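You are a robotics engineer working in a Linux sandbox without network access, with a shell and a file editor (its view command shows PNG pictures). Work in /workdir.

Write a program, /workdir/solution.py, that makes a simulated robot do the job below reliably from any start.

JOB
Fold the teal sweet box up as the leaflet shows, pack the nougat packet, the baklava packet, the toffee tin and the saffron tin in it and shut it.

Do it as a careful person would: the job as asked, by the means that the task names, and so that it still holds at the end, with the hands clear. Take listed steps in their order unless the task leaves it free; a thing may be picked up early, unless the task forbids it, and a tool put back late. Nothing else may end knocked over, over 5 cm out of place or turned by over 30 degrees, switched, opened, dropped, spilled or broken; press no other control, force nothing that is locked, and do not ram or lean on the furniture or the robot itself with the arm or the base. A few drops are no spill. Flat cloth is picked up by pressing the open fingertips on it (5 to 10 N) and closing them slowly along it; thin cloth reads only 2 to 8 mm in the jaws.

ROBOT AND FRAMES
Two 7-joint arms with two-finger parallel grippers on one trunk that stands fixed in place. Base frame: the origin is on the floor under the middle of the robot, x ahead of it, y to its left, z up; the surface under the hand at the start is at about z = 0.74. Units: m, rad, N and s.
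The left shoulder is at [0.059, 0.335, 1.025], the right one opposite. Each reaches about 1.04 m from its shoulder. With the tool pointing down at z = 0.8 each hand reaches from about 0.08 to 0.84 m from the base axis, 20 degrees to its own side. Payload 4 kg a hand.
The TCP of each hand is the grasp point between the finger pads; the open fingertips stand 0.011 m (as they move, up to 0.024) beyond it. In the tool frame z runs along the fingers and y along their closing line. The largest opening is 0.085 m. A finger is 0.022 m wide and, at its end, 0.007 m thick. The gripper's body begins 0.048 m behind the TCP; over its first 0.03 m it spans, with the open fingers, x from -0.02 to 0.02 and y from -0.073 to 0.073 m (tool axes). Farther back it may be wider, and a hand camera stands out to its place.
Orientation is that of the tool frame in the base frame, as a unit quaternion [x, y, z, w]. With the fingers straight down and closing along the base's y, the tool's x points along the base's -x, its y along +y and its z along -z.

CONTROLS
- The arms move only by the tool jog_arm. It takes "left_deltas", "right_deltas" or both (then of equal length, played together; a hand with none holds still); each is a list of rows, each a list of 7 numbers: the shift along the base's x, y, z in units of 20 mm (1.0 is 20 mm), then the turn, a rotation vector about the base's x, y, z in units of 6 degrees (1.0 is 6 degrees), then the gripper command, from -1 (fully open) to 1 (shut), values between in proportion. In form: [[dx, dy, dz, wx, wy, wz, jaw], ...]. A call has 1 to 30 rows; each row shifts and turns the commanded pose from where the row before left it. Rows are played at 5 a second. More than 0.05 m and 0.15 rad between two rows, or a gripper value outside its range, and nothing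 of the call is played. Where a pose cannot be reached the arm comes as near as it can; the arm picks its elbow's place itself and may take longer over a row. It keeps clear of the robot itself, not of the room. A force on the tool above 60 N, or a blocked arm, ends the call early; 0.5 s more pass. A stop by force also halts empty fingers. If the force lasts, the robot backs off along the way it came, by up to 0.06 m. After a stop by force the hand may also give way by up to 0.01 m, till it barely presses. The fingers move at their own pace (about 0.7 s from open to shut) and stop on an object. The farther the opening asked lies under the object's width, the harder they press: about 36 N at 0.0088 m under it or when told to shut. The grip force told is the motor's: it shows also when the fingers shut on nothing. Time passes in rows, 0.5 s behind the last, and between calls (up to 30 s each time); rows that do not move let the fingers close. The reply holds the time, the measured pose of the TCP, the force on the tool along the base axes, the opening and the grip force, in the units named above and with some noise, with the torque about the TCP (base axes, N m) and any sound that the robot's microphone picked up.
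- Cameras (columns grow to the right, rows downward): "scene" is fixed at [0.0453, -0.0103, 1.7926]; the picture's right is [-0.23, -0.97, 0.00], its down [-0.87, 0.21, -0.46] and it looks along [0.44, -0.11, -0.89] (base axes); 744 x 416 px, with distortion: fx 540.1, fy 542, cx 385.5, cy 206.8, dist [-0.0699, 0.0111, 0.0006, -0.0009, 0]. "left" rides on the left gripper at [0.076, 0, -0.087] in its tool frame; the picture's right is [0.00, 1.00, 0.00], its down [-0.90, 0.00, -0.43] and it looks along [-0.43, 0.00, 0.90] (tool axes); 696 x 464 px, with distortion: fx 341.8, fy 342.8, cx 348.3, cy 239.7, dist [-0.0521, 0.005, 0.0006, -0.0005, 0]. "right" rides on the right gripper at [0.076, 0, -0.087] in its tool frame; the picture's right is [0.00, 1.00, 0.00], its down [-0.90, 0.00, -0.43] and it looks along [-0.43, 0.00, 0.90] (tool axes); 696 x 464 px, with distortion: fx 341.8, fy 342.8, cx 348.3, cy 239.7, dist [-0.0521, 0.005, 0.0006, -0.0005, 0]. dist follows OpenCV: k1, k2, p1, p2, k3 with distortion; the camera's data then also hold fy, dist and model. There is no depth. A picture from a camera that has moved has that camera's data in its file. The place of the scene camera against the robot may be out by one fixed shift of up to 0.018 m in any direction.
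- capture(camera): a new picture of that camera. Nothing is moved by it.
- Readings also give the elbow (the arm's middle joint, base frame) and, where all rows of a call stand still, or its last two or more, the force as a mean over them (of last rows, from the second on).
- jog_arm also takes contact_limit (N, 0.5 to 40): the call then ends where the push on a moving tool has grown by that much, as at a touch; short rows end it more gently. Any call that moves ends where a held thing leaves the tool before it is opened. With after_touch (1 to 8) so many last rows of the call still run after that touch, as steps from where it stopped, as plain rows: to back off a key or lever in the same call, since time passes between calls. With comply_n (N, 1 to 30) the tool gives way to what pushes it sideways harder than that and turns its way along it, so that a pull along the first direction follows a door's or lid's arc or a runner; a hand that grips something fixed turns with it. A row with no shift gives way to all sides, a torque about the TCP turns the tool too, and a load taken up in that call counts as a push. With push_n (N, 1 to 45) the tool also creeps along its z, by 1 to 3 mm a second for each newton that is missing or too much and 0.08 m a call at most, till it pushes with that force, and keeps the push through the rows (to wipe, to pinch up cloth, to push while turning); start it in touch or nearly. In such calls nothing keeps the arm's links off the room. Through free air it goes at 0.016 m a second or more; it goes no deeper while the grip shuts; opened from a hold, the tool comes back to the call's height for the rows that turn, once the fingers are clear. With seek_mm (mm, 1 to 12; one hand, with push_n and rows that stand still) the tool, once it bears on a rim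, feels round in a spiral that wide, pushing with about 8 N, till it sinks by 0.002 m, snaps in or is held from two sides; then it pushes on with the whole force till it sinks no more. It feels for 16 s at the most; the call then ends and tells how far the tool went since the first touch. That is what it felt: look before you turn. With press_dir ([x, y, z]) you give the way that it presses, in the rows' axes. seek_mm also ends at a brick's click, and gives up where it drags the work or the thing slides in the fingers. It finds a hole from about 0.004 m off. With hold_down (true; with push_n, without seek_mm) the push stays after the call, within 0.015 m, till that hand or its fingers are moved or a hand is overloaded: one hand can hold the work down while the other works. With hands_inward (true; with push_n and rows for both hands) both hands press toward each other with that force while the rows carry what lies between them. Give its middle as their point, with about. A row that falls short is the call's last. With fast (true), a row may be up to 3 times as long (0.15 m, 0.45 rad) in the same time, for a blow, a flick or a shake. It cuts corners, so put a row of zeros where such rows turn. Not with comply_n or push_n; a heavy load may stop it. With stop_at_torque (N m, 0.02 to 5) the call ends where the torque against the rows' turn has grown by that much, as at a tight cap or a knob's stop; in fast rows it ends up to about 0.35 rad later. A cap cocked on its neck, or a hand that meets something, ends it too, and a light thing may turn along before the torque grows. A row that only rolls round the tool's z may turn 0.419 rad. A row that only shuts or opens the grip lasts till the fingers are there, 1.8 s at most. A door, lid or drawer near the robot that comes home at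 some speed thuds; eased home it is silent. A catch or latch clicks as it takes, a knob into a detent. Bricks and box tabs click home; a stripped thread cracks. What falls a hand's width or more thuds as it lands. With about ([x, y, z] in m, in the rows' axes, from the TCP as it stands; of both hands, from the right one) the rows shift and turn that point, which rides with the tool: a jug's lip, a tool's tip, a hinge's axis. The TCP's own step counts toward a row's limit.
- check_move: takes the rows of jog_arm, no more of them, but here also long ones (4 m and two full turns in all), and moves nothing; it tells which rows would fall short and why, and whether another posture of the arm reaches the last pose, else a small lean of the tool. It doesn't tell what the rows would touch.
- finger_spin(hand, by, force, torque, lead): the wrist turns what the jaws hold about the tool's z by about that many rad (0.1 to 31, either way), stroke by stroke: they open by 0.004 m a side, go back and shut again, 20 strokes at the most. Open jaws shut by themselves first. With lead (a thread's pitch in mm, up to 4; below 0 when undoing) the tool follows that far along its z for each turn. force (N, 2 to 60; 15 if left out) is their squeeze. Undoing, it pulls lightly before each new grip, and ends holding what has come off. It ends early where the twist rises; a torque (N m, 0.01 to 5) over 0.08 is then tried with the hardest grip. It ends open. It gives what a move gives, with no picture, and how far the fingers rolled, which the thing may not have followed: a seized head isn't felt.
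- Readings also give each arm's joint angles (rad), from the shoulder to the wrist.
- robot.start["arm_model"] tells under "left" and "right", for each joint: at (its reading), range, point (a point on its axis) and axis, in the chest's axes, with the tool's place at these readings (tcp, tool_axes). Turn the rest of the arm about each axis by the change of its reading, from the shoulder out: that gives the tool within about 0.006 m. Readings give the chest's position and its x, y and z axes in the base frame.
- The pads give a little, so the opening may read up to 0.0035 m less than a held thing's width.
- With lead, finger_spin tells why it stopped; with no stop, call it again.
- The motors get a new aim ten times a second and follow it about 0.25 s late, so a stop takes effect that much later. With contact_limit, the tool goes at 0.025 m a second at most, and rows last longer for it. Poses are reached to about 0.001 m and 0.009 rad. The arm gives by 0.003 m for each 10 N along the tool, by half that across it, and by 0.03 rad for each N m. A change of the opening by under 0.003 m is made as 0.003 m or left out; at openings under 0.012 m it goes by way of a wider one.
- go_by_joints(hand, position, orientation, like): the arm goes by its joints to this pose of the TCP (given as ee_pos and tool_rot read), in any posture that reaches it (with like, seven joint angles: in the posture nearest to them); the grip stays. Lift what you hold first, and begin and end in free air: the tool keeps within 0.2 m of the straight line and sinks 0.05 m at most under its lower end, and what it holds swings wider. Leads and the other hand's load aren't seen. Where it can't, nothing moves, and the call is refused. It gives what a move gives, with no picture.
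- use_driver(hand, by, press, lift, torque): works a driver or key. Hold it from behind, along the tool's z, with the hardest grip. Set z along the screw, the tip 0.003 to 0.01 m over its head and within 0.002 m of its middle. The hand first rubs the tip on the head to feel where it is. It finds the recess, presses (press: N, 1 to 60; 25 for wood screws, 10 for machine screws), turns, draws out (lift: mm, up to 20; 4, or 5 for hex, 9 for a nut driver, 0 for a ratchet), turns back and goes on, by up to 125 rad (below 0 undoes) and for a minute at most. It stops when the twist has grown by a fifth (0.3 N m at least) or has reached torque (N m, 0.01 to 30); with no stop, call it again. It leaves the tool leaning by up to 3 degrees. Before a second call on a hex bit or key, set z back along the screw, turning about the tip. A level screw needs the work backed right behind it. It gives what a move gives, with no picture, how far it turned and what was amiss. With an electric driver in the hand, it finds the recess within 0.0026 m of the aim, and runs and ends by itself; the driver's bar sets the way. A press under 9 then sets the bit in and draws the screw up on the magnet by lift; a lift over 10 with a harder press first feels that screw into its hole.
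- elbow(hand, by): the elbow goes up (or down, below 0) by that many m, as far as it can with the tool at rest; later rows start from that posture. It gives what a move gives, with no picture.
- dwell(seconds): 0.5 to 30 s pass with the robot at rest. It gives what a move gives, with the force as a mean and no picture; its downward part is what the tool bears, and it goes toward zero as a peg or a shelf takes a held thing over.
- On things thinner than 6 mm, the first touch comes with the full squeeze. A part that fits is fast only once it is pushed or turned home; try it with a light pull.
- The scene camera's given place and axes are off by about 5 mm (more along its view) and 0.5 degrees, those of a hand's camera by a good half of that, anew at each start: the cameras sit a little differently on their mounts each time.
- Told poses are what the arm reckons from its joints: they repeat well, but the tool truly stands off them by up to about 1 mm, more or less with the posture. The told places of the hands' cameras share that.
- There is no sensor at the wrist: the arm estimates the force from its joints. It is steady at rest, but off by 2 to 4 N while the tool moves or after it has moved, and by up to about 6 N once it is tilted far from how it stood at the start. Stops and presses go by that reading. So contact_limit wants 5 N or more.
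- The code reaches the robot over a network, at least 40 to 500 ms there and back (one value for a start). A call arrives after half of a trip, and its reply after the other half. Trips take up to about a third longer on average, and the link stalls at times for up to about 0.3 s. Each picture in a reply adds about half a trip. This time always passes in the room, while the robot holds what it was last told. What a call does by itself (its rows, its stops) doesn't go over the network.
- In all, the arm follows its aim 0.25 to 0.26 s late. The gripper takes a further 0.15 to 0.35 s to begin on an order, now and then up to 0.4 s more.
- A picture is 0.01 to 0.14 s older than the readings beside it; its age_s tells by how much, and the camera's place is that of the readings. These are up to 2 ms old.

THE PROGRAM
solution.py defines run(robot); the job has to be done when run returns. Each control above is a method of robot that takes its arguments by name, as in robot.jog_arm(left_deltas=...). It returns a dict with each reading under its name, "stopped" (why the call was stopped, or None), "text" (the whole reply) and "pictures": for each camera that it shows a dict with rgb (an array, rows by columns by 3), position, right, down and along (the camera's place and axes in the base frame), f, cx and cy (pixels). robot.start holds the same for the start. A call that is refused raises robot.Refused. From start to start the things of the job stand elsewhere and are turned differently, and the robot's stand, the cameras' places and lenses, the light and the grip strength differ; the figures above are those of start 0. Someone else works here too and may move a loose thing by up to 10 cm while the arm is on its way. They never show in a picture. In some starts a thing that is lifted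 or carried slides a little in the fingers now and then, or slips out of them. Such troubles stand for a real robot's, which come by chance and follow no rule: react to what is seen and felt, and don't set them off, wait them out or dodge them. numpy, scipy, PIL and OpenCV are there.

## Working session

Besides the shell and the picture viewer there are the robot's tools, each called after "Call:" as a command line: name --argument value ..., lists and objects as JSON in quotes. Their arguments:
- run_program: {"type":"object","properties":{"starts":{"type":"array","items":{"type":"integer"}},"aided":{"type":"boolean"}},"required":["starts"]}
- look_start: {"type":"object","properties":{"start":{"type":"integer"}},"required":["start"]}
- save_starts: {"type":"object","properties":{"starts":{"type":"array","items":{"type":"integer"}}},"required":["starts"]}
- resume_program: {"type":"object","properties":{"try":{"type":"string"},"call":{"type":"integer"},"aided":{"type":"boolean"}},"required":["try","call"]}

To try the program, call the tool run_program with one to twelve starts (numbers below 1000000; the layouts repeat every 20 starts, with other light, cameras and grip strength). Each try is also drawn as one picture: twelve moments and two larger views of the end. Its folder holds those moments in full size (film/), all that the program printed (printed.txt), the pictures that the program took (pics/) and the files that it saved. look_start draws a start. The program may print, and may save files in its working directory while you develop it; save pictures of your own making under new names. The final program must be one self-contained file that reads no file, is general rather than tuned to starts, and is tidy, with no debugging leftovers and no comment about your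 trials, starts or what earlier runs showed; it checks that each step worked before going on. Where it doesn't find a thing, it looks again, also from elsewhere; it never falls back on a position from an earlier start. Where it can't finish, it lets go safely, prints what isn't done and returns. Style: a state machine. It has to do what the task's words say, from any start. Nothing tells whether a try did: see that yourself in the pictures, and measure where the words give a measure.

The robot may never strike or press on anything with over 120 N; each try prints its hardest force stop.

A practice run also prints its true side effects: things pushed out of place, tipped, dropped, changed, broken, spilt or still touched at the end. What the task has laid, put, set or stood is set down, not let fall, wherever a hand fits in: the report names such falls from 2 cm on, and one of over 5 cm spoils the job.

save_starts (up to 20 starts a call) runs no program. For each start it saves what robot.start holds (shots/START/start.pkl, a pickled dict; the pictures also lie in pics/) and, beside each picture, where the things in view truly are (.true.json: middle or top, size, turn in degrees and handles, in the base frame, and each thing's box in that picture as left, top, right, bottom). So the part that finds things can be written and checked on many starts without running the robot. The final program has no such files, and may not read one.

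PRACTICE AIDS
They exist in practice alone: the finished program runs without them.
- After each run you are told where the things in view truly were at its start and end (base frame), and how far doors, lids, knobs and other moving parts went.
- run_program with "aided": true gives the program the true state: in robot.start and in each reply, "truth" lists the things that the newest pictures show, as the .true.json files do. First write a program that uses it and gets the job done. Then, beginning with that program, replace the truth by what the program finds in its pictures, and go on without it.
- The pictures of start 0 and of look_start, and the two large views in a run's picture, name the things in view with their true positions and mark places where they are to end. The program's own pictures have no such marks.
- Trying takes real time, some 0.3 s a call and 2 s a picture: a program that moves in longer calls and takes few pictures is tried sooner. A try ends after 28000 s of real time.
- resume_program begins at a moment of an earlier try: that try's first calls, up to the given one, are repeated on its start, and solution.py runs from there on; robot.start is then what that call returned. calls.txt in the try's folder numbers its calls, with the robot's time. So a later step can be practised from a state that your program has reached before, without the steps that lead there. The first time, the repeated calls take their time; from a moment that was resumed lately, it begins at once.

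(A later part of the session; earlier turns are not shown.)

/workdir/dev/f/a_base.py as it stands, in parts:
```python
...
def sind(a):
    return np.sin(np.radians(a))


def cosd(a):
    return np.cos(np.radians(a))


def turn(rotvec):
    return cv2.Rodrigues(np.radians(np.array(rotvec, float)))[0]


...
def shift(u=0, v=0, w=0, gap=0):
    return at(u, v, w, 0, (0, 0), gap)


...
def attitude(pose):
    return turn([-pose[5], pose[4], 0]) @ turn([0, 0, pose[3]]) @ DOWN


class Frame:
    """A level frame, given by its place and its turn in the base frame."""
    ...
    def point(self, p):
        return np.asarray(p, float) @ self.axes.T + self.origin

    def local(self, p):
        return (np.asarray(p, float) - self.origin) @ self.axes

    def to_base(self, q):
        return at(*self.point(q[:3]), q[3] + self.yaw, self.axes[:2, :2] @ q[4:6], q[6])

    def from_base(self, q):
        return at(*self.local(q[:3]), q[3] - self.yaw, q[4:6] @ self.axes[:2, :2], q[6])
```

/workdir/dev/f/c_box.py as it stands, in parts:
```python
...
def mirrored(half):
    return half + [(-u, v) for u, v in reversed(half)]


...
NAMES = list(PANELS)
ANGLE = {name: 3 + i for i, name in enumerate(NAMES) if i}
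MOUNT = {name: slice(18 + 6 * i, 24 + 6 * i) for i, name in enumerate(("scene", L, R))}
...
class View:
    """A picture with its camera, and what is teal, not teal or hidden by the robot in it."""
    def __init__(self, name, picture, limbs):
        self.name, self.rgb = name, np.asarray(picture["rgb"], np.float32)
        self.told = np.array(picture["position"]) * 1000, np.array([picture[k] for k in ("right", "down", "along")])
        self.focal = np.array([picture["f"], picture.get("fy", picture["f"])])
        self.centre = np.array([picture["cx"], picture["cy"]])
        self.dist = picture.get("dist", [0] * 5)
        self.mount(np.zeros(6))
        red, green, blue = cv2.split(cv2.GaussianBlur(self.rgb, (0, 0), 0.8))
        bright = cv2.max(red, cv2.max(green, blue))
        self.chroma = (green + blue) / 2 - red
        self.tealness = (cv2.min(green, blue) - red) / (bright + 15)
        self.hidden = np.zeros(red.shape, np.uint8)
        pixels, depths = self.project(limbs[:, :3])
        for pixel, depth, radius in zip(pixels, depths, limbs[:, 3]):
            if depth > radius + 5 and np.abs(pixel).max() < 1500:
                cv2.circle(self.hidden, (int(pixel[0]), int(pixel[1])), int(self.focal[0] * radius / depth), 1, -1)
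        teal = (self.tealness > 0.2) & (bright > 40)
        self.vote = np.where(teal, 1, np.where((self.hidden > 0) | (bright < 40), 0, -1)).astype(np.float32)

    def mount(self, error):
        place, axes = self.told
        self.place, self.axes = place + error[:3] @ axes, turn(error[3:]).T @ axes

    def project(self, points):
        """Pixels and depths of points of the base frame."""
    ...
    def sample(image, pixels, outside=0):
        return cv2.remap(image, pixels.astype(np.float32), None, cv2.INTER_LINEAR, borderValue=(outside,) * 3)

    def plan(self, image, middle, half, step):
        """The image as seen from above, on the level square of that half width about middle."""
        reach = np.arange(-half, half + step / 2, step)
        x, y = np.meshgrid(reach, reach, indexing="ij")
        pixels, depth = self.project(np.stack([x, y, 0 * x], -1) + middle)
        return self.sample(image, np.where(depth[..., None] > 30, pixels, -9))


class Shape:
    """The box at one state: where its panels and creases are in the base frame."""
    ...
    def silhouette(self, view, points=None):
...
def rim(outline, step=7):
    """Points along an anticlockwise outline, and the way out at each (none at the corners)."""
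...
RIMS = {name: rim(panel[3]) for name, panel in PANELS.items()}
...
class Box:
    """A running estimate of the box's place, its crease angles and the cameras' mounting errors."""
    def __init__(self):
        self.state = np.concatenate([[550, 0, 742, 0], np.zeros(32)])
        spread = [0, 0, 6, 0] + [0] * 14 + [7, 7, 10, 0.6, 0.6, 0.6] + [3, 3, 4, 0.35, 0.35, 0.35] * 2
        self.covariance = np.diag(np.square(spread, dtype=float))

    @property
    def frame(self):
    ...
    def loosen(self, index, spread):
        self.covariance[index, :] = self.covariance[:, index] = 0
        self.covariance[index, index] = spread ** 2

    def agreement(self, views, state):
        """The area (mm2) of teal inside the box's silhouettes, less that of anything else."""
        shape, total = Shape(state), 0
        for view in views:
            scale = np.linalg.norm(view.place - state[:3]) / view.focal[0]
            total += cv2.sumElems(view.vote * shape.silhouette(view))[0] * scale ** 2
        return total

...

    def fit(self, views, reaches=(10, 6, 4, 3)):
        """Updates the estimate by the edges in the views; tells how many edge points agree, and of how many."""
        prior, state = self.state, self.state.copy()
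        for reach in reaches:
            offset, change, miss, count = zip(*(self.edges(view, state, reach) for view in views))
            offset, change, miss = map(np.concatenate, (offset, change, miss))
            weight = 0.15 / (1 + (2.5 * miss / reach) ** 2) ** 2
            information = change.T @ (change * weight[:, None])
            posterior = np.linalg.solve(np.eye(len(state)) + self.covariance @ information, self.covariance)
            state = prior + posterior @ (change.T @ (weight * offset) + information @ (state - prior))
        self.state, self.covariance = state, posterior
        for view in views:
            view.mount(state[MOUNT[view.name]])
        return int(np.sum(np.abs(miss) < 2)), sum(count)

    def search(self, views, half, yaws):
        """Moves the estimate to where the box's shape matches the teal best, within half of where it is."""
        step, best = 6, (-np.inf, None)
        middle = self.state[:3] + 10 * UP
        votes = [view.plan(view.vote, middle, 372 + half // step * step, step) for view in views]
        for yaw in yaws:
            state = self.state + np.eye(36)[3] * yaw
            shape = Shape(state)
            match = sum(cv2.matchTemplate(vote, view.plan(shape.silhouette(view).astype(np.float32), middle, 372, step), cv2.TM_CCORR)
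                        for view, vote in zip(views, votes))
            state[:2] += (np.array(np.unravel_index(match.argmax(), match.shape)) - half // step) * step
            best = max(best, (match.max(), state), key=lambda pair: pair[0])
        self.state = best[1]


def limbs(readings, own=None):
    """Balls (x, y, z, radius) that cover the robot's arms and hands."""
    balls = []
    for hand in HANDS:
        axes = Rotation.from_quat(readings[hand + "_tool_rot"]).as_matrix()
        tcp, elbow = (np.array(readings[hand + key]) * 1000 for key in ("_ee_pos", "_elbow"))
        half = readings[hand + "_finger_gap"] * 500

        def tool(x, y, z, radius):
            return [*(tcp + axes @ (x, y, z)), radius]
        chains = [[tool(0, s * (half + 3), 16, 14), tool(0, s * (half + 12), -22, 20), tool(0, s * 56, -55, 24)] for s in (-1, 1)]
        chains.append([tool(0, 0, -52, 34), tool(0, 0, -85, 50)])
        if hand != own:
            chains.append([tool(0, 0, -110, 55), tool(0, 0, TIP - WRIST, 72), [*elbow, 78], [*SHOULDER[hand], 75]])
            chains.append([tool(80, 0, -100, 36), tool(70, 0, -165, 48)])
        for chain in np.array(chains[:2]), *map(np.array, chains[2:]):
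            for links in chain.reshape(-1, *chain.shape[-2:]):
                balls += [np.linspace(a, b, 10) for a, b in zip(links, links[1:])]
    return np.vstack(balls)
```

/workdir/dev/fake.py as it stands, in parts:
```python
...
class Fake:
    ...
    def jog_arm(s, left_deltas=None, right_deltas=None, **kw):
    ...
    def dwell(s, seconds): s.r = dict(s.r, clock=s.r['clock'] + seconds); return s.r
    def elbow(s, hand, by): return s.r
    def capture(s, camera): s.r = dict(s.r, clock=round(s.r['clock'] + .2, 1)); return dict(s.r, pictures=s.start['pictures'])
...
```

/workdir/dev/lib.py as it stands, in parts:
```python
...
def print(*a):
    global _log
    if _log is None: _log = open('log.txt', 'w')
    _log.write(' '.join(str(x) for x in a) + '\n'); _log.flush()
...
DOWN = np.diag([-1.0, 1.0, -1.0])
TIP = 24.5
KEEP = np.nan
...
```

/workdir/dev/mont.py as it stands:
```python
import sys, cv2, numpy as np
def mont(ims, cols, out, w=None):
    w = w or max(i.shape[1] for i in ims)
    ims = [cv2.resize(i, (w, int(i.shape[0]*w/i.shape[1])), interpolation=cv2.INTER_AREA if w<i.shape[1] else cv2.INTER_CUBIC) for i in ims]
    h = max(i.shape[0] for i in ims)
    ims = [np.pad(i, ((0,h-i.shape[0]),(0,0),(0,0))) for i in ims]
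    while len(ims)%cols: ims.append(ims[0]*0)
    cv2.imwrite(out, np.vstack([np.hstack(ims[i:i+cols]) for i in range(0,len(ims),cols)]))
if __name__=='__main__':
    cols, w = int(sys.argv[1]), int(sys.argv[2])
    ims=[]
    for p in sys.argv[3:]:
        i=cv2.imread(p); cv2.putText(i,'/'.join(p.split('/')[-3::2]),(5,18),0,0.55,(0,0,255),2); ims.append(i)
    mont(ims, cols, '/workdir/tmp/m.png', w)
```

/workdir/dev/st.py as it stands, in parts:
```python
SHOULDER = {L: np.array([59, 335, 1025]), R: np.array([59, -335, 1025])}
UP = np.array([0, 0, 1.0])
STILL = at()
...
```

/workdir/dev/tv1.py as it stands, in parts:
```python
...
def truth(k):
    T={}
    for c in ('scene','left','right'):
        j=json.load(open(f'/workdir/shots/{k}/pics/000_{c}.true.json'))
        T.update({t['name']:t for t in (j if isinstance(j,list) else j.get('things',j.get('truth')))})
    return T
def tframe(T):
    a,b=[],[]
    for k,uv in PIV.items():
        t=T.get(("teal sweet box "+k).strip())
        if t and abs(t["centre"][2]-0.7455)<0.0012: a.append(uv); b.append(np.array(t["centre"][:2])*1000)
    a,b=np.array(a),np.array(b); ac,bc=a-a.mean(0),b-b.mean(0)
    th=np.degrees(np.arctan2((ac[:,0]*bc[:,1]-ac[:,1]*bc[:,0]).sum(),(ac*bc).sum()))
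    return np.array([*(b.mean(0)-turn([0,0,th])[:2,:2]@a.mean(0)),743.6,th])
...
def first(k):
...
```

```bash
cd /workdir/dev; cat > f/d_sweets.py <<'E'

# ------------------------------------------------------------- seeing the sweets

class Sweet:
    """A packet or tin: its size, the colour that tells it, and its place (u, v) in the box."""

    def __init__(self, name, size, tint, slot):
        self.name, self.size, self.tint, self.slot = name, size, tint, slot
        self.round = size[0] == size[1]
        if self.round:
            angles = np.arange(0, 360, 10)
            self.outward = np.stack([cosd(angles), sind(angles)], 1)
            self.points = self.outward * size[0] / 2
        else:
            points, outward = rim(np.array(mirrored([(1, -1), (1, 1)])) * size[:2] / 2)
            self.points, self.outward = points[outward.any(1)], outward[outward.any(1)]
        self.place = None   # x, y and yaw in the base frame, as last seen

    def cue(self, view):
        """How much each pixel has the sweet's colour, from 0 to 1."""
        red, green, blue = cv2.split(cv2.GaussianBlur(view.rgb, (0, 0), 0.8) * view.balance)
        bright = cv2.max(red, cv2.max(green, blue)) + 25
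        teal = cv2.dilate((view.tealness > 0.16).astype(np.uint8), np.ones((3, 3), np.uint8))
        return np.clip(self.tint(red / bright, green / bright, blue / bright), 0, 1) * (1 - teal)

    def spots(self, views, middle, half):
        """The likeliest places within half of middle (a point at the height of the sweet's top)."""
        step, total, seen = 4, 0, 0
        for view in views:
            visible = view.plan((view.hidden == 0).astype(np.float32), middle, half + 80, step)
            colour = view.plan(self.cue(view), middle, half + 80, step) * visible
            total, seen = total + colour, seen + visible
        colour = total / np.maximum(seen, 1)
        match = (cv2.blur(colour, (11, 11)) * 1.5 - cv2.blur(colour, (39, 39)) * 3.5)[20:-20, 20:-20]
        spots = []
        for _ in range(3):
            i, j = np.unravel_index(match.argmax(), match.shape)
            if match[i, j] > 0.03:
                spots.append(middle + (i * step - half, j * step - half, 0))
            cv2.circle(match, (int(j), int(i)), 15, 0, -1)
        return spots

    def contrast(self, view, places, top):
        """For each place, how sharply the picture changes across the silhouette, and how much of that is in view."""
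        cos, sin = cosd(places[:, 2:]), sind(places[:, 2:])

        def turned(p):
            return np.stack([p[:, 0] * cos - p[:, 1] * sin, p[:, 0] * sin + p[:, 1] * cos, 0 * p[:, 0] * cos], -1)
        points, outward = turned(self.points), turned(self.outward)
        points[..., :2] += places[:, None, :2]
        points[..., 2] = top - self.size[2] * (np.sum((view.place - points) * outward, -1) > 0)
        margin = max(1.2, 1.3 * np.linalg.norm(view.place - points[0, 0]) / view.focal[0])
        inner, outer = (view.project(points + s * margin * outward)[0] for s in (-1, 1))
        visible = view.sample(view.hidden, outer, 1) == 0
        change = np.linalg.norm(view.sample(view.rgb, inner) - view.sample(view.rgb, outer), axis=-1)
        return (change / (change + 30) * visible).mean(1), visible.mean(1)

    def match(self, views, spot):
        """The outline that fits best about that spot: its place and how well it fits, from 0 to 1."""
        place = np.array([*spot[:2], 0])
        for reach, step, swing, turn_step in ((12, 4, 90, 10), (4, 2, 10, 5), (1.5, 0.75, 4, 2)):
            shifts = np.arange(-reach, reach + 0.1, step)
            turns = [0] if self.round else np.arange(-swing, swing + 0.1, turn_step)
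            places = place + np.stack(np.meshgrid(shifts, shifts, turns), -1).reshape(-1, 3)
            sharp, visible = np.sum([self.contrast(view, places, spot[2]) for view in views], 0)
            fit = sharp / np.maximum(visible, 0.6)
            place = places[fit.argmax()]
        return place, fit.max()

    def find(self, views, middle, half, floor):
        """Looks for the sweet, standing at the height floor within half of middle; tells whether it is there."""
        spots = self.spots(views, np.array([*middle[:2], floor + self.size[2]]), half)
        self.debug = []
        for spot in spots:
            place, fit = self.match(views, spot)
            self.debug.append((place, fit))
            if fit > 0.42:
                self.place = place
                return True
        return False


def sweets():
    return [
        Sweet("nougat packet", (85, 42, 20), lambda r, g, b: (g - np.maximum(r, b) - 0.005) / 0.08, (35, -37)),
        Sweet("toffee tin", (52, 52, 19), lambda r, g, b: (np.minimum(r, 1.2 * g) - b - 0.25) / 0.2, (37, 41)),
        Sweet("baklava packet", (75, 46, 20), lambda r, g, b: (np.minimum(r - b, r - 2 * g + b) - 0.05) / 0.2, (-35, -36)),
        Sweet("saffron tin", (52, 52, 19), lambda r, g, b: (np.minimum(b - r, r - g) - 0.01) / 0.08, (-37, 39)),
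    ]

E
python3 - <<'E'
s=open('/workdir/dev/f/c_box.py').read()
s=s.replace('''        self.mount(np.zeros(6))
        red,''','''        self.mount(np.zeros(6))
        self.balance = np.ones(3, np.float32)
        red,''')
s=s.replace('''    def search(self''','''    def grey_balance(self, view):
        """The gains that make the mat round the box grey, or None where too little of it shows."""
        inside = Shape(self.state).silhouette(view)
        ring = cv2.dilate(inside, np.ones((19, 19), np.uint8)) > cv2.dilate(inside, np.ones((9, 9), np.uint8))
        colours = view.rgb[ring & (view.vote < 0)]
        if len(colours) < 800:
            return None
        grey = np.median(colours, 0)
        return grey.mean() / grey

    def search(self''')
open('/workdir/dev/f/c_box.py','w').write(s)
E
cat > tv4.py <<'E'
from tv1 import *
exec(open('f/d_sweets.py').read())
np.set_printoptions(precision=0)
for k in range(20):
    box,views,q,ts=first(k); T=truth(k)
    for v in views:
        b=box.grey_balance(v)
        if b is not None: v.balance=b
    out=[]
    for s in sweets():
        t0=time.process_time()
        ok=s.find(views,box.state[:2]+(0,-80),600,box.state[2]-2)
        t=T[s.name]; tp=np.array([*(np.array(t['centre'][:2])*1000),t['yaw']])
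        def err(p):
            e=p-tp; e[:2]-=(box.state[:2]-tframe(T)[:2]); e[2]=0 if s.round else (e[2]+90)%180-90; return e
        out.append(('' if ok else 'MISS ')+' '.join(f"{err(p)} {f:.2f}" for p,f in s.debug))
    print(k,' | '.join(out),round(time.process_time()-t0,2))
E
python3 tv4.py
```

```text
0 [-329. -109.  -89.] 0.58 | [-1. -1.  0.] 0.67 | [ 1.  1. -1.] 0.76 | [1. 1. 0.] 0.74 0.14
1 [-299.   14.  -75.] 0.70 | [-3. -0.  0.] 0.69 | [3. 0. 2.] 0.67 | [3. 1. 0.] 0.70 0.09
2 [8. 1. 0.] 0.73 | [-0.  2.  0.] 0.72 | [-125.  673.    7.] 0.61 | [ 1. -0.  0.] 0.76 0.09
3 [0. 2. 0.] 0.70 | [1. 2. 0.] 0.75 | [ 0. -0. -2.] 0.75 | [1. 0. 0.] 0.77 0.09
4 [-1. -1. -1.] 0.70 | [-1. -1.  0.] 0.66 | [ 2.  0. -1.] 0.75 | [2. 1. 0.] 0.62 0.09
5 [-0.  0.  1.] 0.58 | [0. 3. 0.] 0.68 | [-2.  1. -1.] 0.69 | [ 2. -1.  0.] 0.74 0.1
6 [-242. -236.    2.] 0.62 | [-2.  4.  0.] 0.75 | [-383.  562.   49.] 0.58 | [-1.  0.  0.] 0.68 0.09
7 [-348. -306.  -73.] 0.61 | [0. 3. 0.] 0.69 | [ 0.  3. -1.] 0.73 | [1. 0. 0.] 0.71 0.09
8 [-229. -485.    8.] 0.59 | [2. 1. 0.] 0.67 | [-7.  1.  0.] 0.52 | [1. 0. 0.] 0.73 0.09
9 [0. 1. 0.] 0.85 | [0. 1. 0.] 0.69 | [ 1. -1.  0.] 0.74 | [-0.  3.  0.] 0.83 0.08
10 [-502.  -57.    8.] 0.57 | [-1.  0.  0.] 0.66 | [-1. -0.  0.] 0.70 | MISS  0.08
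11 [-203. -680.  -15.] 0.66 | [ 4. -1.  0.] 0.58 | [-0.  0.  0.] 0.71 | [-0.  1.  0.] 0.73 0.09
12 [1. 2. 0.] 0.67 | MISS [-46.  11.   0.] 0.29 | [-4.  1.  1.] 0.72 | [-0.  1.  0.] 0.65 0.1
13 [1. 1. 0.] 0.81 | [0. 1. 0.] 0.66 | [1. 2. 1.] 0.76 | [ 3. -1.  0.] 0.72 0.09
14 [-246. -468.  -82.] 0.58 | [3. 3. 0.] 0.71 | [1. 0. 0.] 0.70 | [-1.  2.  0.] 0.60 0.09
15 [-451.   70.   19.] 0.64 | [ 0. -2.  0.] 0.69 | [24.  2.  0.] 0.54 | MISS [-53.   0.   0.] 0.26 0.09
16 [2. 2. 0.] 0.80 | [1. 2. 0.] 0.69 | [ 1. -1. -1.] 0.74 | [ 0. -0.  0.] 0.75 0.1
17 [-676.   13.  -12.] 0.66 | [0. 3. 0.] 0.64 | [4. 1. 0.] 0.75 | [-1.  1.  0.] 0.74 0.1
18 [ 2.  1. -1.] 0.81 | [1. 1. 0.] 0.83 | [-2.  2.  1.] 0.82 | [-2.  2.  0.] 0.80 0.09
19 [-190. -622.   83.] 0.66 | [1. 1. 0.] 0.62 | [ 5.  9. 60.] 0.56 | [0. 2. 0.] 0.74 0.09
```

```bash
cd /workdir/dev; python3 - <<'E'
s=open('f/d_sweets.py').read()
a=s.index("    def spots("); b=s.index("def sweets():")
s=s[:a]+'''    def spots(self, views, middle, half):
        """The likeliest places within half of middle: patches of the colour on a plain ground."""
        step, colour, pattern, seen = 4, 0, 0, 0
        for view in views:
            visible = view.plan((view.hidden == 0).astype(np.float32), middle, half + 80, step)
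            grey = np.log(view.plan(view.rgb[..., 1], middle, half + 80, step) + 30)
            colour += view.plan(self.cue(view), middle, half + 80, step) * visible
            pattern += (np.abs(grey - cv2.medianBlur(grey, 5)) > 0.04) * visible
            seen += visible
        colour, pattern = colour / np.maximum(seen, 1), pattern / np.maximum(seen, 1)

        def ring(image):
            return 1.7 * cv2.blur(image, (39, 39)) - 0.7 * cv2.blur(image, (25, 25))
        plain = np.clip(1.6 - 4 * ring(pattern), 0, 1)
        match = ((cv2.blur(colour, (11, 11)) - 2 * ring(colour)) * plain)[20:-20, 20:-20].copy()
        spots = []
        for _ in range(3):
            i, j = np.unravel_index(match.argmax(), match.shape)
            if match[i, j] > 0.04:
                spots.append(middle + (i * step - half, j * step - half, 0))
                self.dbg.append((match[i, j], ring(pattern)[i + 20, j + 20]))
            cv2.circle(match, (int(j), int(i)), 15, 0, -1)
        return spots

    def contrast(self, views, places, top, grown=0):
        """For each place, how sharply the pictures change across the silhouette, from 0 to 1."""
        cos, sin = cosd(places[:, 2:]), sind(places[:, 2:])

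        def turned(p):
            return np.stack([p[:, 0] * cos - p[:, 1] * sin, p[:, 0] * sin + p[:, 1] * cos, 0 * p[:, 0] * cos], -1)
        points, outward = turned(self.points + grown * self.outward), turned(self.outward)
        points[..., :2] += places[:, None, :2]
        sharp = seen = 0
        for view in views:
            points[..., 2] = top - self.size[2] * (np.sum((view.place - points) * outward, -1) > 0)
            margin = max(1.2, 1.3 * np.linalg.norm(view.place - points[0, 0]) / view.focal[0])
            inner, outer = (view.project(points + s * margin * outward)[0] for s in (-1, 1))
            visible = view.sample(view.hidden, outer, 1) == 0
            change = np.linalg.norm(view.sample(view.rgb, inner) - view.sample(view.rgb, outer), axis=-1)
            sharp, seen = sharp + (change / (change + 30) * visible).mean(1), seen + visible.mean(1)
        return sharp / np.maximum(seen, 0.6)

    def match(self, views, spot):
        """The outline that fits best about that spot: its place, and how far it stands out of its ground."""
        place = np.array([*spot[:2], 0])
        for reach, step, swing, turn_step in ((12, 4, 90, 10), (4, 2, 10, 5), (1.5, 0.75, 4, 2)):
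            shifts = np.arange(-reach, reach + 0.1, step)
            turns = [0] if self.round else np.arange(-swing, swing + 0.1, turn_step)
            places = place + np.stack(np.meshgrid(shifts, shifts, turns), -1).reshape(-1, 3)
            sharp = self.contrast(views, places, spot[2])
            place = places[sharp.argmax()]
        return place, sharp.max() - self.contrast(views, place[None], spot[2], 9)[0]

    def find(self, views, middle, half, floor):
        """Looks for the sweet, standing at the height floor within half of middle; tells whether it is there."""
        self.debug, self.dbg = [], []
        for spot in self.spots(views, np.array([*middle[:2], floor + self.size[2]]), half):
            place, fit = self.match(views, spot)
            self.debug.append((place, fit))
            if fit > 0.22:
                self.place = place
                return True
        return False


'''+s[b:]
open('f/d_sweets.py','w').write(s)
t=open('tv4.py').read().replace('''f"{err(p)} {f:.2f}" for p,f in s.debug''','''f"{err(p)} {f:.2f} m{m:.2f} p{q:.2f}" for (p,f),(m,q) in zip(s.debug,s.dbg)''')
open('tv4.py','w').write(t)
E
python3 tv4.py
```

```text
0 [2. 1. 0.] 0.51 m0.13 p0.02 | [-1. -1.  0.] 0.39 m0.94 p0.03 | [ 1.  1. -1.] 0.46 m0.88 p0.03 | [1. 1. 0.] 0.36 m0.85 p0.01 0.15
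1 [-2. -0. -1.] 0.33 m0.09 p0.05 | [-3. -0.  0.] 0.41 m0.75 p0.16 | [3. 0. 2.] 0.46 m0.83 p0.08 | [3. 1. 0.] 0.50 m0.80 p0.03 0.11
2 [8. 1. 0.] 0.48 m0.23 p0.01 | [-0.  2.  0.] 0.41 m0.93 p0.01 | [0. 1. 0.] 0.37 m0.95 p0.05 | [ 1. -0.  0.] 0.45 m0.77 p0.03 0.1
3 [0. 2. 0.] 0.38 m0.31 p0.02 | [1. 2. 0.] 0.52 m0.94 p0.02 | [ 0. -0. -2.] 0.42 m0.95 p0.03 | [1. 0. 0.] 0.51 m0.76 p0.01 0.12
4 [-1. -1. -1.] 0.39 m0.17 p0.02 | [-1. -1.  0.] 0.36 m0.91 p0.02 | [ 2.  0. -1.] 0.44 m0.97 p0.01 | [2. 1. 0.] 0.36 m0.74 p0.08 0.13
5 [-0.  0.  1.] 0.28 m0.19 p0.02 | [0. 3. 0.] 0.24 m0.90 p0.01 | [-2.  1. -1.] 0.40 m0.81 p0.03 | [ 2. -1.  0.] 0.41 m0.36 p0.06 0.11
6 MISS [-242. -236.    2.] 0.18 m0.19 p0.15 [ 221. -713.   87.] 0.17 m0.15 p0.05 [ 1. -8. -1.] 0.21 m0.14 p0.03 | [-2.  4.  0.] 0.33 m0.88 p0.05 | [-383.  562.   49.] 0.28 m0.70 p0.14 | [-1.  0.  0.] 0.37 m0.53 p0.09 0.16
7 [-1.  1.  2.] 0.46 m0.21 p0.04 | [0. 3. 0.] 0.40 m0.93 p0.01 | [  6. -10.   1.] 0.34 m0.37 p0.25 | [1. 0. 0.] 0.53 m0.76 p0.09 0.18
8 MISS [ 66. -55. -52.] 0.21 m0.15 p0.03 [ 59. 113.  46.] 0.13 m0.12 p0.13 [ 61.  49. -87.] 0.09 m0.04 p0.03 | [2. 1. 0.] 0.42 m0.65 p0.00 | [-7.  1.  0.] 0.39 m0.82 p0.08 | [1. 0. 0.] 0.52 m0.76 p0.07 0.12
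9 [0. 1. 0.] 0.54 m0.29 p0.03 | [0. 1. 0.] 0.36 m0.93 p0.01 | [ 1. -1.  0.] 0.45 m0.96 p0.01 | [-0.  3.  0.] 0.58 m0.63 p0.01 0.12
10 [2. 2. 0.] 0.37 m0.20 p0.05 | [-1.  0.  0.] 0.36 m0.91 p-0.00 | [-1. -0.  0.] 0.36 m0.93 p0.14 | MISS  0.12
11 [1. 2. 1.] 0.51 m0.16 p0.15 | MISS [ 4. -1.  0.] 0.21 m0.60 p0.00 | [-0.  0.  0.] 0.41 m0.79 p0.15 | [-0.  1.  0.] 0.58 m0.72 p0.00 0.11
12 [1. 2. 0.] 0.45 m0.23 p0.04 | MISS [-46.  11.   0.] 0.12 m0.07 p0.09 | [-4.  1.  1.] 0.48 m0.93 p0.14 | [-0.  1.  0.] 0.26 m0.27 p0.01 0.13
13 [1. 1. 0.] 0.48 m0.15 p0.03 | [0. 1. 0.] 0.30 m0.90 p0.00 | [1. 2. 1.] 0.41 m0.60 p0.15 | [ 3. -1.  0.] 0.38 m0.21 p0.02 0.13
14 [2. 1. 0.] 0.43 m0.06 p0.04 | [3. 3. 0.] 0.43 m0.77 p0.04 | [1. 0. 0.] 0.51 m0.58 p0.01 | [-1.  2.  0.] 0.33 m0.67 p0.01 0.13
15 [-451.   69.   19.] 0.28 m0.10 p0.16 | [ 0. -2.  0.] 0.43 m0.92 p-0.00 | [0. 1. 0.] 0.39 m0.97 p0.01 | MISS [-53.   0.   0.] 0.17 m0.05 p0.02 0.13
16 [2. 2. 0.] 0.46 m0.25 p0.10 | [1. 2. 0.] 0.45 m0.95 p0.10 | [ 1. -1. -1.] 0.45 m0.92 p0.12 | [ 0. -0.  0.] 0.51 m0.71 p0.00 0.13
17 [ 1. -0.  2.] 0.36 m0.12 p0.03 | [0. 3. 0.] 0.36 m0.81 p0.00 | [4. 1. 0.] 0.46 m0.93 p0.00 | [-1.  1.  0.] 0.45 m0.75 p-0.00 0.11
18 [ 2.  1. -1.] 0.67 m0.17 p0.03 | [1. 1. 0.] 0.65 m0.90 p0.03 | [-2.  2.  1.] 0.33 m0.32 p0.10 | [-2.  2.  0.] 0.60 m0.76 p0.00 0.11
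19 [2. 1. 0.] 0.53 m0.16 p0.08 | [1. 1. 0.] 0.39 m0.71 p0.01 | [ 5.  9. 60.] 0.23 m0.71 p0.02 | [0. 2. 0.] 0.52 m0.75 p0.00 0.1
```

```bash
cd /workdir/dev; python3 - <<'E'
for k in (4,8):
    last={}
    for l in open(f'../runs/031_start{k}/joints.txt'):
        r=eval(l.replace('np.float64',''))
        last.update({a.replace('teal sweet box ',''):b for a,b in r[3].items() if not isinstance(b,list)})
        if 280<r[0]<288: keep=dict(last)
    print(keep); print(last)
E
grep -h -A9 "pinch wing" ../runs/031_start8/log.txt ../runs/029_start2/log.txt | cut -c1-150; grep -h -A16 "rest t" ../runs/031_start[0579]/log.txt | grep -v "^grasp\|grip\| at \|carry\|^ down t2"| cut -c1-170 | head -64
```

```text
{'inside': None, 'lid': -0.3, 'left lid wing': 90.0, 'wall top': 90.0, 'inner wall': 89.1, 'right front ear': 89.6, 'back wall': 30.7, 'left back ear': 89.7, 'left side': 89.2, 'right back ear': 90.1, 'front wall': 89.4, 'right side': 89.2, 'left front ear': 89.6, 'right lid wing': 89.8, 'lid flap': 48.6}
{'inside': None, 'lid': 93.7, 'left lid wing': 90.0, 'wall top': 90.0, 'inner wall': 89.1, 'right front ear': 89.6, 'back wall': 88.1, 'left back ear': 90.1, 'left side': 89.5, 'right back ear': 90.4, 'front wall': 89.4, 'right side': 89.5, 'left front ear': 89.6, 'right lid wing': 89.8, 'lid flap': 86.1}
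{'inside': None, 'lid': 68.6, 'back wall': 30.0, 'right back ear': 88.8, 'left lid wing': 88.4, 'right front ear': 89.6, 'inner wall': 89.5, 'wall top': 89.7, 'left back ear': 88.9, 'left side': 89.1, 'right side': 89.1, 'front wall': 89.4, 'left front ear': 89.6, 'right lid wing': 89.6, 'lid flap': 47.2}
{'inside': None, 'lid': 92.0, 'back wall': 89.6, 'right back ear': 89.6, 'left lid wing': 88.4, 'right front ear': 89.6, 'inner wall': 89.5, 'wall top': 89.7, 'left back ear': 89.6, 'left side': 89.3, 'right side': 89.3, 'front wall': 89.4, 'left front ear': 89.6, 'right lid wing': 89.6, 'lid flap': 88.1}
pinch wing t185 l -3,38,6 d5,-9,19 F4,-7,24 r -91,-257,18 d1,0,0 F0,3,1 g3.2  
 lifted t188 l -3,38,6 d5,-8,20 F3,-8,25 r -92,-172,147 d-1,0,-1 F-2,2,-5 g2.9 l=3 
 let go t191 r -92,-226,116 d0,0,0 F1,1,2 g24.0 l=-1 
 upright t196 l -3,38,6 d5,-8,19 F3,-7,25 r 0,-84,192 d0,-1,0 F-1,1,0 l=10 
 rest t200 r 0,-323,138 d0,1,-1 F-1,3,0  
grasp nougat packet t209 l -118,397,-1 d-1,0,0 F-1,1,0 g41.6 l=0 bw=30 
   grip 4.5
 carry t213 l 34,-26,71 d-1,0,0 F-1,-1,-2 g41.6  
 down t215 l 34,-25,6 d-1,1,1 F3,0,-1 g41.6  
   at [33.45 -25.42 13] -91.0 0
--
pinch wing t212 l 0,39,6 d8,-6,17 F4,-4,26 r -94,-256,17 d-2,0,0 F-3,0,-1 g3.2 rlw=90 
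 lifted t214 l 0,39,7 d8,-6,17 F4,-4,26 r -92,-172,149 d0,0,1 F-1,-2,-7 g2.7  
 let go t218 r -92,-225,116 d-1,0,0 F1,-1,-2 g24.0 l=-1 
 upright t223 l 0,40,6 d7,-6,17 F3,-3,25 r -1,-103,194 d-1,0,0 F0,-1,-3 l=10 bw=82 
 creased t225 l 0,40,6 d7,-5,17 F2,-1,24 r -1,-10,161 d-1,-2,1 F-1,-5,0 lf=90 l=38 bw=90 
rest t229 l 0,40,6 d7,-5,17 F3,-3,27 r 0,-199,164 d0,0,1 F-1,-1,-2 l=17 
162 t236 l 0,106,14 d0,0,0 F0,1,0 r 0,30,92 d0,0,1 F1,-2,1 l=71 box0,2,0,0
guide t238 l -1,83,70 d-1,-1,0 F-1,1,0 r 1,30,92 d1,-1,1 F1,-2,2 lf=111 box0,2,0,0
tucked t240 l 0,87,60 d0,1,-2 F1,1,0 r 1,35,73 d1,-1,3 F0,-3,7 lf=119 l=80 box0,2,0,0
free t242 l 0,138,114 d0,-1,0 F-1,0,0 r 0,35,70 d0,0,0 F0,-1,1 lf=95 box0,2,0,0
 rest t80 l -8,168,33 d2,0,-1 F2,-1,2  
pinch -1 -20.0 t85 l 37,166,31 d2,0,-1 F2,-1,1 r -97,-20,20 d2,1,7 F-1,0,11 g2.8 rs=90 
 raise t87 l 36,88,62 d1,0,0 F1,2,2 r -97,-20,20 d2,1,7 F-2,0,10 g2.8 iw=4 wt=68 fw=73 lfe=101 ls=53 
 hook t88 l 37,53,61 d2,0,2 F2,2,6 r -97,-20,20 d2,1,7 F-1,-1,11 g2.8 wt=72 fw=91 lfe=136 ls=64 
near free t91 l 37,53,60 d2,0,1 F2,2,6 rs=88 
pinch 1 -20.0 t95 l 36,53,59 d1,0,0 F3,0,4 r 96,-55,21 d0,0,3 F0,-1,4 g3.2 iw=6 wt=76 fw=89 lfe=90 ls=90 
 down t96 l 37,48,41 d2,-1,1 F2,1,6 r 97,-55,21 d0,0,3 F0,-1,4 g3.2 iw=13 wt=96 rs=90 
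far free t99 l 37,48,41 d2,-1,1 F2,1,5  
take over t101 l 36,49,41 d1,-1,1 F3,-2,5 r -52,47,38 d0,0,0 F0,0,1 rfe=92 
touch t103 l 55,70,37 d1,-1,-1 F1,1,2 g54.8 r -52,47,39 d0,0,1 F0,0,3 iw=11 
both t105 l 56,73,21 d1,0,-1 F1,0,2 g42.0 r -51,52,17 d1,-2,2 F1,-1,2 iw=45 
held t107 l 58,82,15 d4,2,4 F0,4,8 g29.2 r -39,5,8 d3,2,10 F2,2,15 iw=59 
 shut t108 l 59,89,16 d4,3,4 F0,7,10 g12.8 iw=109 wt=71 
 lean t110 l 58,85,16 d3,-1,1 F4,-6,3 g16.4  
 square t112 l 58,88,16 d3,0,2 F2,1,4 g9.2 rs=88 
   NOTE heard: click, click
press 30 t116 l 57,87,13 d2,-1,-1 F1,1,1 g13.2 r -52,84,51 d6,3,15 F-1,1,20 iw=88 wt=91 
--
 rest t80 l -10,169,35 d0,1,1 F0,2,0  
pinch -1 -20.0 t85 l 34,167,33 d-1,1,1 F-1,1,1 r -96,-19,21 d3,3,11 F-3,0,12 g2.9 rs=90 
 raise t88 l 35,89,64 d0,1,2 F-1,3,1 r -96,-19,21 d3,3,11 F-3,0,11 g2.9 fw=69 wt=70 ls=52 lfe=98 
 hook t89 l 35,54,61 d0,1,2 F1,3,3 r -96,-19,21 d3,3,11 F-3,0,11 g2.9 fw=88 wt=74 ls=61 lfe=133 
near free t92 l 35,54,61 d0,1,2 F1,2,4 rs=88 
pinch 1 -33.0 t96 l 34,54,60 d-1,1,1 F-1,1,2 r 98,-54,19 d2,1,1 F3,1,0 g2.9 fw=87 wt=77 ls=90 lfe=89 box1,-2,0,0
 down t97 l 35,49,43 d0,0,3 F-2,1,4 r 98,-54,19 d1,1,1 F4,1,0 g2.9 rfe=94 rs=90 fw=90 wt=97 iw=8 box1,-2,0,0
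far free t100 l 35,49,42 d0,0,2 F-2,1,4 rfe=92 box1,-2,0,0
take over t102 l 33,50,42 d-1,-1,2 F-2,1,2 r -52,48,38 d0,1,0 F-1,-1,-1 iw=11 
touch t104 l 53,71,38 d-2,0,1 F0,0,1 g54.9 r -52,47,39 d0,0,1 F-1,-2,0  
both t106 l 54,73,23 d-1,0,2 F-1,1,1 g42.1 r -50,53,17 d2,-1,2 F-1,-3,3 iw=45 
held t107 l 55,83,16 d1,3,6 F-2,2,8 g29.6 r -40,7,7 d3,6,15 F1,2,14 iw=56 
 shut t108 l 55,84,16 d0,-3,4 F0,-3,6 g25.2 rfe=92 wt=89 iw=70 lfe=92 
 lean t111 l 55,86,17 d0,0,3 F-1,-2,5 g16.9 rfe=90 rs=88 fw=89 wt=70 iw=99 ls=88 lfe=90 
 square t112 l 56,87,18 d1,-1,5 F0,0,6 g14.3 wt=73 
 shut t114 l 56,90,17 d1,4,6 F1,3,7 g12.0 wt=70 iw=110 
 lean t116 l 55,85,17 d0,-1,4 F1,-3,4 g16.4 iw=108 
--
 rest t92 l -10,168,34 d0,0,0 F1,0,2  
pinch -1 -20.0 t96 l 35,166,33 d0,0,1 F2,0,1 r -97,-20,23 d2,1,12 F-2,0,16 g2.8 rs=90 
 raise t98 l 35,89,63 d0,1,1 F0,2,0 r -97,-20,23 d2,1,12 F-2,0,15 g2.8 iw=11 wt=63 fw=71 ls=52 lfe=100 
 hook t100 l 34,53,61 d-1,0,2 F0,2,4 r -97,-20,23 d2,1,12 F-2,0,16 g2.8 rfe=90 wt=65 fw=90 ls=60 lfe=133 
near free t102 l 35,53,61 d0,0,2 F-1,1,4  
pinch 1 -31.0 t106 l 34,53,60 d-1,0,1 F0,0,2 r 97,-55,20 d1,0,2 F3,0,4 g2.8 wt=68 ls=90 lfe=90 
 down t108 l 35,49,42 d0,0,2 F0,2,3 r 97,-55,20 d1,0,2 F3,0,4 g2.8 iw=18 rfe=92 wt=90 
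far free t110 l 35,49,41 d0,0,1 F0,2,3  
take over t113 l 34,50,41 d0,0,1 F0,-1,3 r -52,47,38 d0,0,0 F-1,0,0  
touch t115 l 54,71,37 d-1,0,1 F-1,0,0 g54.9 r -52,47,38 d0,0,0 F0,0,2  
both t117 l 54,73,21 d-1,0,1 F0,0,0 g42.0 r -50,53,17 d2,-1,2 F0,-2,5 iw=45 wt=97 
held t118 l 56,80,16 d1,0,7 F-1,2,7 g28.7 r -40,6,7 d4,4,14 F1,2,17 iw=56 fw=91 box0,-2,0,0
 shut t120 l 56,87,17 d1,1,6 F-7,7,6 g11.5 iw=111 wt=69 box0,-2,0,0
 lean t122 l 56,83,17 d1,-3,4 F5,-4,3 g15.7 iw=109 wt=60 box0,-2,0,0
 square t124 l 56,87,16 d1,-1,4 F2,-2,4 g9.1 wt=71 ls=88 box0,-2,0,0
   NOTE heard: click, click
press 30 t128 l 54,88,12 d-1,0,0 F-1,0,0 g13.3 r -53,84,50 d8,3,20 F4,1,22 iw=90 wt=89 
--
 rest t88 l -8,169,34 d2,1,0 F1,0,0  
pinch -1 -20.0 t94 l 36,167,32 d1,1,0 F0,0,-1 r -96,-21,22 d2,1,11 F-3,-1,16 g3.2 rs=89 
 raise t96 l 36,90,63 d1,2,1 F1,2,0 r -96,-21,22 d2,1,11 F-3,-2,15 g3.2 iw=36 wt=25 fw=81 lfe=98 
 hook t98 l 38,58,62 d3,5,3 F1,5,6 r -96,-21,22 d2,1,11 F-3,-2,15 g2.8 iw=42 wt=34 fw=91 rfe=112 ls=60 lfe=125 
near free t101 l 38,57,62 d3,4,3 F1,4,6  
pinch 1 -20.0 t106 l 38,55,61 d3,2,2 F1,2,2 r 97,-56,21 d1,-1,3 F2,0,4 g2.8 iw=48 wt=32 rfe=106 ls=90 rs=77 lfe=102 box1,-3,0,0
 down t107 l 38,53,53 d3,4,13 F-5,6,25 r 97,-57,21 d1,-2,3 F3,1,4 g2.8 iw=58 wt=35 rfe=109 rs=82 lfe=142 box1,-3,0,0
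far free t110 l 38,53,50 d3,4,10 F-3,5,20 iw=60 wt=40 rs=85 lfe=126 box1,-3,0,0
take over t113 l 38,54,49 d4,2,9 F0,3,15 r -53,48,43 d-1,1,5 F-2,0,7 iw=71 wt=37 rfe=108 rs=87 lfe=109 
touch t115 l 55,72,38 d1,1,0 F0,1,0 g55.3 r -53,48,41 d-1,1,3 F-2,0,6 ls=87 lfe=104 
```

```bash
cd /workdir/dev/f; cat > b_arms.py <<'E'

class Setback(Exception):
    """A step that didn't work out; resume names the state to go on with, if not the same."""

    def __init__(self, why, resume=None):
        super().__init__(why)
        self.resume = resume


# --------------------------------------------------------------- moving the arms

class Arms:
    """Moves both hands through poses of the box frame."""

    def __init__(self, robot):
        self.robot, self.readings = robot, robot.start
        self.frame = Frame(0, 0, 0, 0)
        self.clicks = 0
        self.aims = {}
        for hand in HANDS:
            spin = SIGN[hand] * np.degrees(2.5 - self.readings[hand + "_joint angles"][6])
            self.aims[hand] = at(spin=spin, gap=min(self.readings[hand + "_finger_gap"] * 1000, 85))
            self.sync(hand)

    def measured(self, hand):
        """The hand's pose in the base frame."""
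        axes = Rotation.from_quat(self.readings[hand + "_tool_rot"]).as_matrix()
        back = -axes[:, 2]
        aside = np.hypot(*back[:2])
        lean = back[:2] / max(aside, 1e-9) * np.degrees(np.arctan2(aside, back[2]))
        spun = turn([-lean[1], lean[0], 0]).T @ axes @ DOWN
        spin = np.degrees(np.arctan2(spun[1, 0], spun[0, 0]))
        spin += 360 * np.round((self.aims[hand][3] - spin) / 360)
        tip = np.array(self.readings[hand + "_ee_pos"]) * 1000 - TIP * back
        return at(*tip, spin, lean, self.readings[hand + "_finger_gap"] * 1000)

    def sync(self, hand):
        self.aims[hand][:6] = self.measured(hand)[:6]

    def pose(self, hand):
        return self.frame.from_base(self.measured(hand))

    def aim(self, hand):
        return self.frame.from_base(self.aims[hand])

    def give(self, hand):
        """How far a load holds the tip off its aim."""
        return self.pose(hand)[:3] - self.aim(hand)[:3]

    def gap(self, hand):
        return self.readings[hand + "_finger_gap"] * 1000

    @staticmethod
    def row(start, end):
        before, after = attitude(start), attitude(end)
        travel = end[:3] - start[:3] - TIP * (after - before)[:, 2]
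        rotation = np.degrees(Rotation.from_matrix(after @ before.T).as_rotvec())
        return [float(x) for x in (*(travel / 20), *(rotation / 6), np.clip(1 - end[6] / 42.5, -1, 1))]

    def move(self, left=(), right=(), step=44, swing=8, jaw=99, **options):
        """Plays the hands' waypoints in step with each other; step, swing and jaw limit each row."""
        ways = {hand: way for hand, way in zip(HANDS, (left, right)) if len(way)}
        poses = {hand: [self.aim(hand)] for hand in ways}
        for i in range(max(map(len, ways.values()))):
            goals, rows = {}, 1
            for hand, way in ways.items():
                goal = way[i] if i < len(way) else STILL
                goals[hand] = np.where(np.isnan(goal), poses[hand][-1], goal)
                change = goals[hand] - poses[hand][-1]
                spin, tilt = abs(change[3]), np.hypot(*change[4:6])
                need = max((np.linalg.norm(change[:3]) + 0.43 * tilt) / step,
                           (np.hypot(spin, tilt) + 0.4 * min(spin, tilt)) / swing, abs(change[6]) / jaw)
                rows = max(rows, int(np.ceil(need - 1e-6)))
            for hand, goal in goals.items():
                poses[hand] += list(np.linspace(poses[hand][-1], goal, rows + 1)[1:])
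        poses = {hand: [self.frame.to_base(pose) for pose in way] for hand, way in poses.items()}
        for i in range(0, max(map(len, poses.values())) - 1, 30):
            parts = {hand: way[i:i + 31] for hand, way in poses.items()}
            deltas = {hand + "_deltas": list(map(self.row, part, part[1:])) for hand, part in parts.items()}
            self.readings = self.robot.jog_arm(**deltas, **options)
            self.clicks += self.readings["text"].count("click")
            self.aims.update({hand: part[-1] for hand, part in parts.items()})
            stopped = self.readings["stopped"]
            if stopped or "out of reach" in self.readings["text"]:
                for hand in HANDS if stopped else ways:
                    self.sync(hand)
                if stopped and "contact_limit" in options:
                    return
                raise Setback(stopped or "a pose is out of reach")

    def go(self, hand, *way, **options):
        self.move(**{hand: way}, **options)

    def raise_elbows(self, *hands):
        """With the elbows up, the arms keep clear of each other over the box."""
        for hand in hands:
            self.readings = self.robot.elbow(hand=hand, by=0.3)
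            self.sync(hand)

    def stretch(self, hand, pose):
        """The distance from the shoulder to the wrist at that pose."""
        pose = self.frame.to_base(at(*pose[:3], 0, pose[4:6], 0))
        return np.linalg.norm(pose[:3] - WRIST * attitude(pose)[:, 2] - SHOULDER[hand])

    def reachable(self, hand, pose, least=300, most_lean=0):
        """The pose, leant toward or away from the robot as far as its reach asks."""
        pose = pose.copy()
        while self.stretch(hand, pose) > 720 and pose[4] > -40:
            pose[4] -= 1
        while self.stretch(hand, pose) < least and pose[4] < most_lean:
            pose[4] += 1
        return pose

    def compliance(self, hand, pose):
        """How many mm the tip gives for each N on it."""
        dx, dy = (self.frame.point(pose[:3]) - SHOULDER[hand])[:2] / 1000
        return np.array([[0.58, 0, 0.5 * dx], [0, 0.58, 0.4 * dy], [0.5 * dx, 0.4 * dy, 0.3 + dx * dx + dy * dy]])

    def loaded(self, hand, pose, force):
        """The aim that leaves the tip at pose under this force on it."""
        return pose - shift(*self.compliance(hand, pose) @ force)


def jaws(u, v, w, spin, lean, gap):
    """The pose that has the open fingertips on either side of (u, v, w)."""
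    pose = at(u, v, w, spin, lean, gap)
    pose[:3] += attitude(pose)[:, 2] * (57.1 - np.sqrt(57.1 ** 2 - max(gap / 2 - 4.9, 0) ** 2))
    return pose


class Hold:
    """A shut hand that presses a panel on the mat, leaning away from the other hand."""

    def __init__(self, arms, hand, u, v, lean=24, force=32):
        self.arms, self.hand = arms, hand
        self.pose = arms.reachable(hand, at(u, v, 0, SIGN[hand] * 270, (-8, SIGN[hand] * lean), 0), 480, 8)
        self.pose[2] = CARD + 11 * sind(lean) + 6 * abs(sind(self.pose[4]))
        self.force = min(force, 25 / arms.compliance(hand, self.pose)[2, 2])

    def above(self, w):
        return self.pose + shift(w=w)

    def against(self, push=(0, 0)):
        return self.arms.loaded(self.hand, self.pose, np.array([*push, self.force]))


class Edge:
    """Poses of a fingertip that works on the free edge of a panel, length from its crease."""

    def __init__(self, arms, hand, crease, out, length, spin, half=11, overhang=1):
        self.arms, self.hand, self.length, self.spin = arms, hand, length, spin
        self.out, self.crease = np.array([*out, 0], float), np.array([*crease, 0], float)
        landing = self.crease + self.out * (length + half + 6)
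        self.lean = arms.reachable(hand, at(*landing, spin, -self.out[:2] * overhang))[4:6]
        tilt = -np.dot(self.lean, out)
        self.half = half * cosd(tilt) + CARD * np.tan(np.radians(tilt))
        self.crease[2] = half * sind(tilt)

    def at(self, distance, w, gap=0):
        """The finger with its leading face that far outside the crease."""
        return at(*(self.crease + self.out * (distance + self.half) + UP * w), self.spin, self.lean, gap)

    def arc(self, angle, push, down=0):
        """The finger pushing along the panel at that angle, so that friction carries the edge."""
        along, across = self.out * cosd(angle) + UP * sind(angle), UP * cosd(angle) - self.out * sind(angle)
        pose = self.at(self.length * cosd(angle), self.length * sind(angle))
        return self.arms.loaded(self.hand, pose, push * along - min(2, angle / 6) * across + down * UP)

    def rocked(self, pose, twist, roll):
        """The pose with the fingers a little apart, twisted so that one of them bears, and rolled along the edge."""
        change = at(*(self.out * 19 * abs(sind(twist)) + UP * roll / 3), twist, np.cross(UP, self.out)[:2] * roll, 24)
        return pose + change

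E
python3 - <<'E'
s=open('c_box.py').read()
a=s.index("    def grey_balance(")
s=s[:a]+'''    def follow(self, views, expected):
        """Brings the estimate up to date after a step that should have left these crease angles."""
        for name, angle in self.firm.items():
            self[name] = angle
        before = self.state.copy()
        for name, angle in expected.items():
            self[name] = angle
        for index, spread in ((0, 12), (1, 12), (3, 3)):
            self.loosen(index, spread)
        for name, index in ANGLE.items():
            self.loosen(index, 0.7 if name in self.firm else 10 if name in expected else 4 if abs(self[name]) > 3 else 0.7)
        goal, covariance, tries = self.state, self.covariance, []
        for half, yaws in ((0, ()), (132, range(-36, 37, 4))):
            self.state, self.covariance = goal.copy(), covariance
            if half:
                self.search(views, half, yaws)
            if expected:
                undone = (before - goal) * (np.arange(len(goal)) >= 4)
                share = max((0, 0.25, 0.5, 0.75, 1, -0.2),
                            key=lambda f: self.agreement(views, self.state + f * undone) - 250 * abs(f))
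                self.state = self.state + share * undone
            good, count = self.fit(views)
            tries.append((good, count, self.state, self.covariance))
            if good > max(40, 0.62 * count):
                break
        good, count, self.state, self.covariance = max(tries, key=lambda result: result[0])
        self.quality = good, count, len(tries)
        if good < max(25, 0.35 * count):
            self.state, self.covariance = before, covariance
            return False
        return True

    def take_height(self, z, spread=0.4):
        """Corrects the estimate by a touch of the mat."""
        gain = self.covariance[:, 2] / (self.covariance[2, 2] + spread ** 2)
        self.state = self.state + gain * (z - self.state[2])
        self.covariance = self.covariance - np.outer(gain, self.covariance[2])

    def end_calibration(self):
        for index in (2, *range(18, 36)):
            self.loosen(index, 0)

    def height_along(self, way):
        """The height of the box's highest edge near that way of the box frame."""
        shape = Shape(np.concatenate([np.zeros(4), self.state[4:]]))
        points = np.vstack([RIMS[name][0] @ shape.placing[name][0][:, :2].T + shape.placing[name][1] for name in NAMES])
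        track = np.vstack([np.linspace(a[:2], b[:2], 12) for a, b in zip(way, way[1:])])
        near = np.linalg.norm(points[:, None, :2] - track, axis=2).min(1) < 75
        return points[near, 2].max(initial=0)

'''+s[a:]
s=s.replace('''        self.covariance = np.diag(np.square(spread, dtype=float))
''','''        self.covariance = np.diag(np.square(spread, dtype=float))
        self.firm = {}   # angles of the creases that are locked
''')
s=s.replace("def fit(self, views, reaches=(10, 6, 4, 3))","def fit(self, views, reaches=(14, 9, 6, 4, 3))")
s=s.replace('''        for chain in np.array(chains[:2]), *map(np.array, chains[2:]):
            for links in chain.reshape(-1, *chain.shape[-2:]):
                balls += [np.linspace(a, b, 10) for a, b in zip(links, links[1:])]
''','''        for chain in chains:
            balls += [np.linspace(a, b, 10) for a, b in zip(chain, chain[1:])]
''')
open('c_box.py','w').write(s)
E
cat > e_job.py <<'E'

# ----------------------------------------------------------------------- the job

CAMERAS = ("scene", L, R)
LOCKED = {"front wall": 89.4, "wall top": 90, "inner wall": 89.3, "near side": 89.2, "far side": 89.2,
          "near front ear": 89.6, "far front ear": 89.6}
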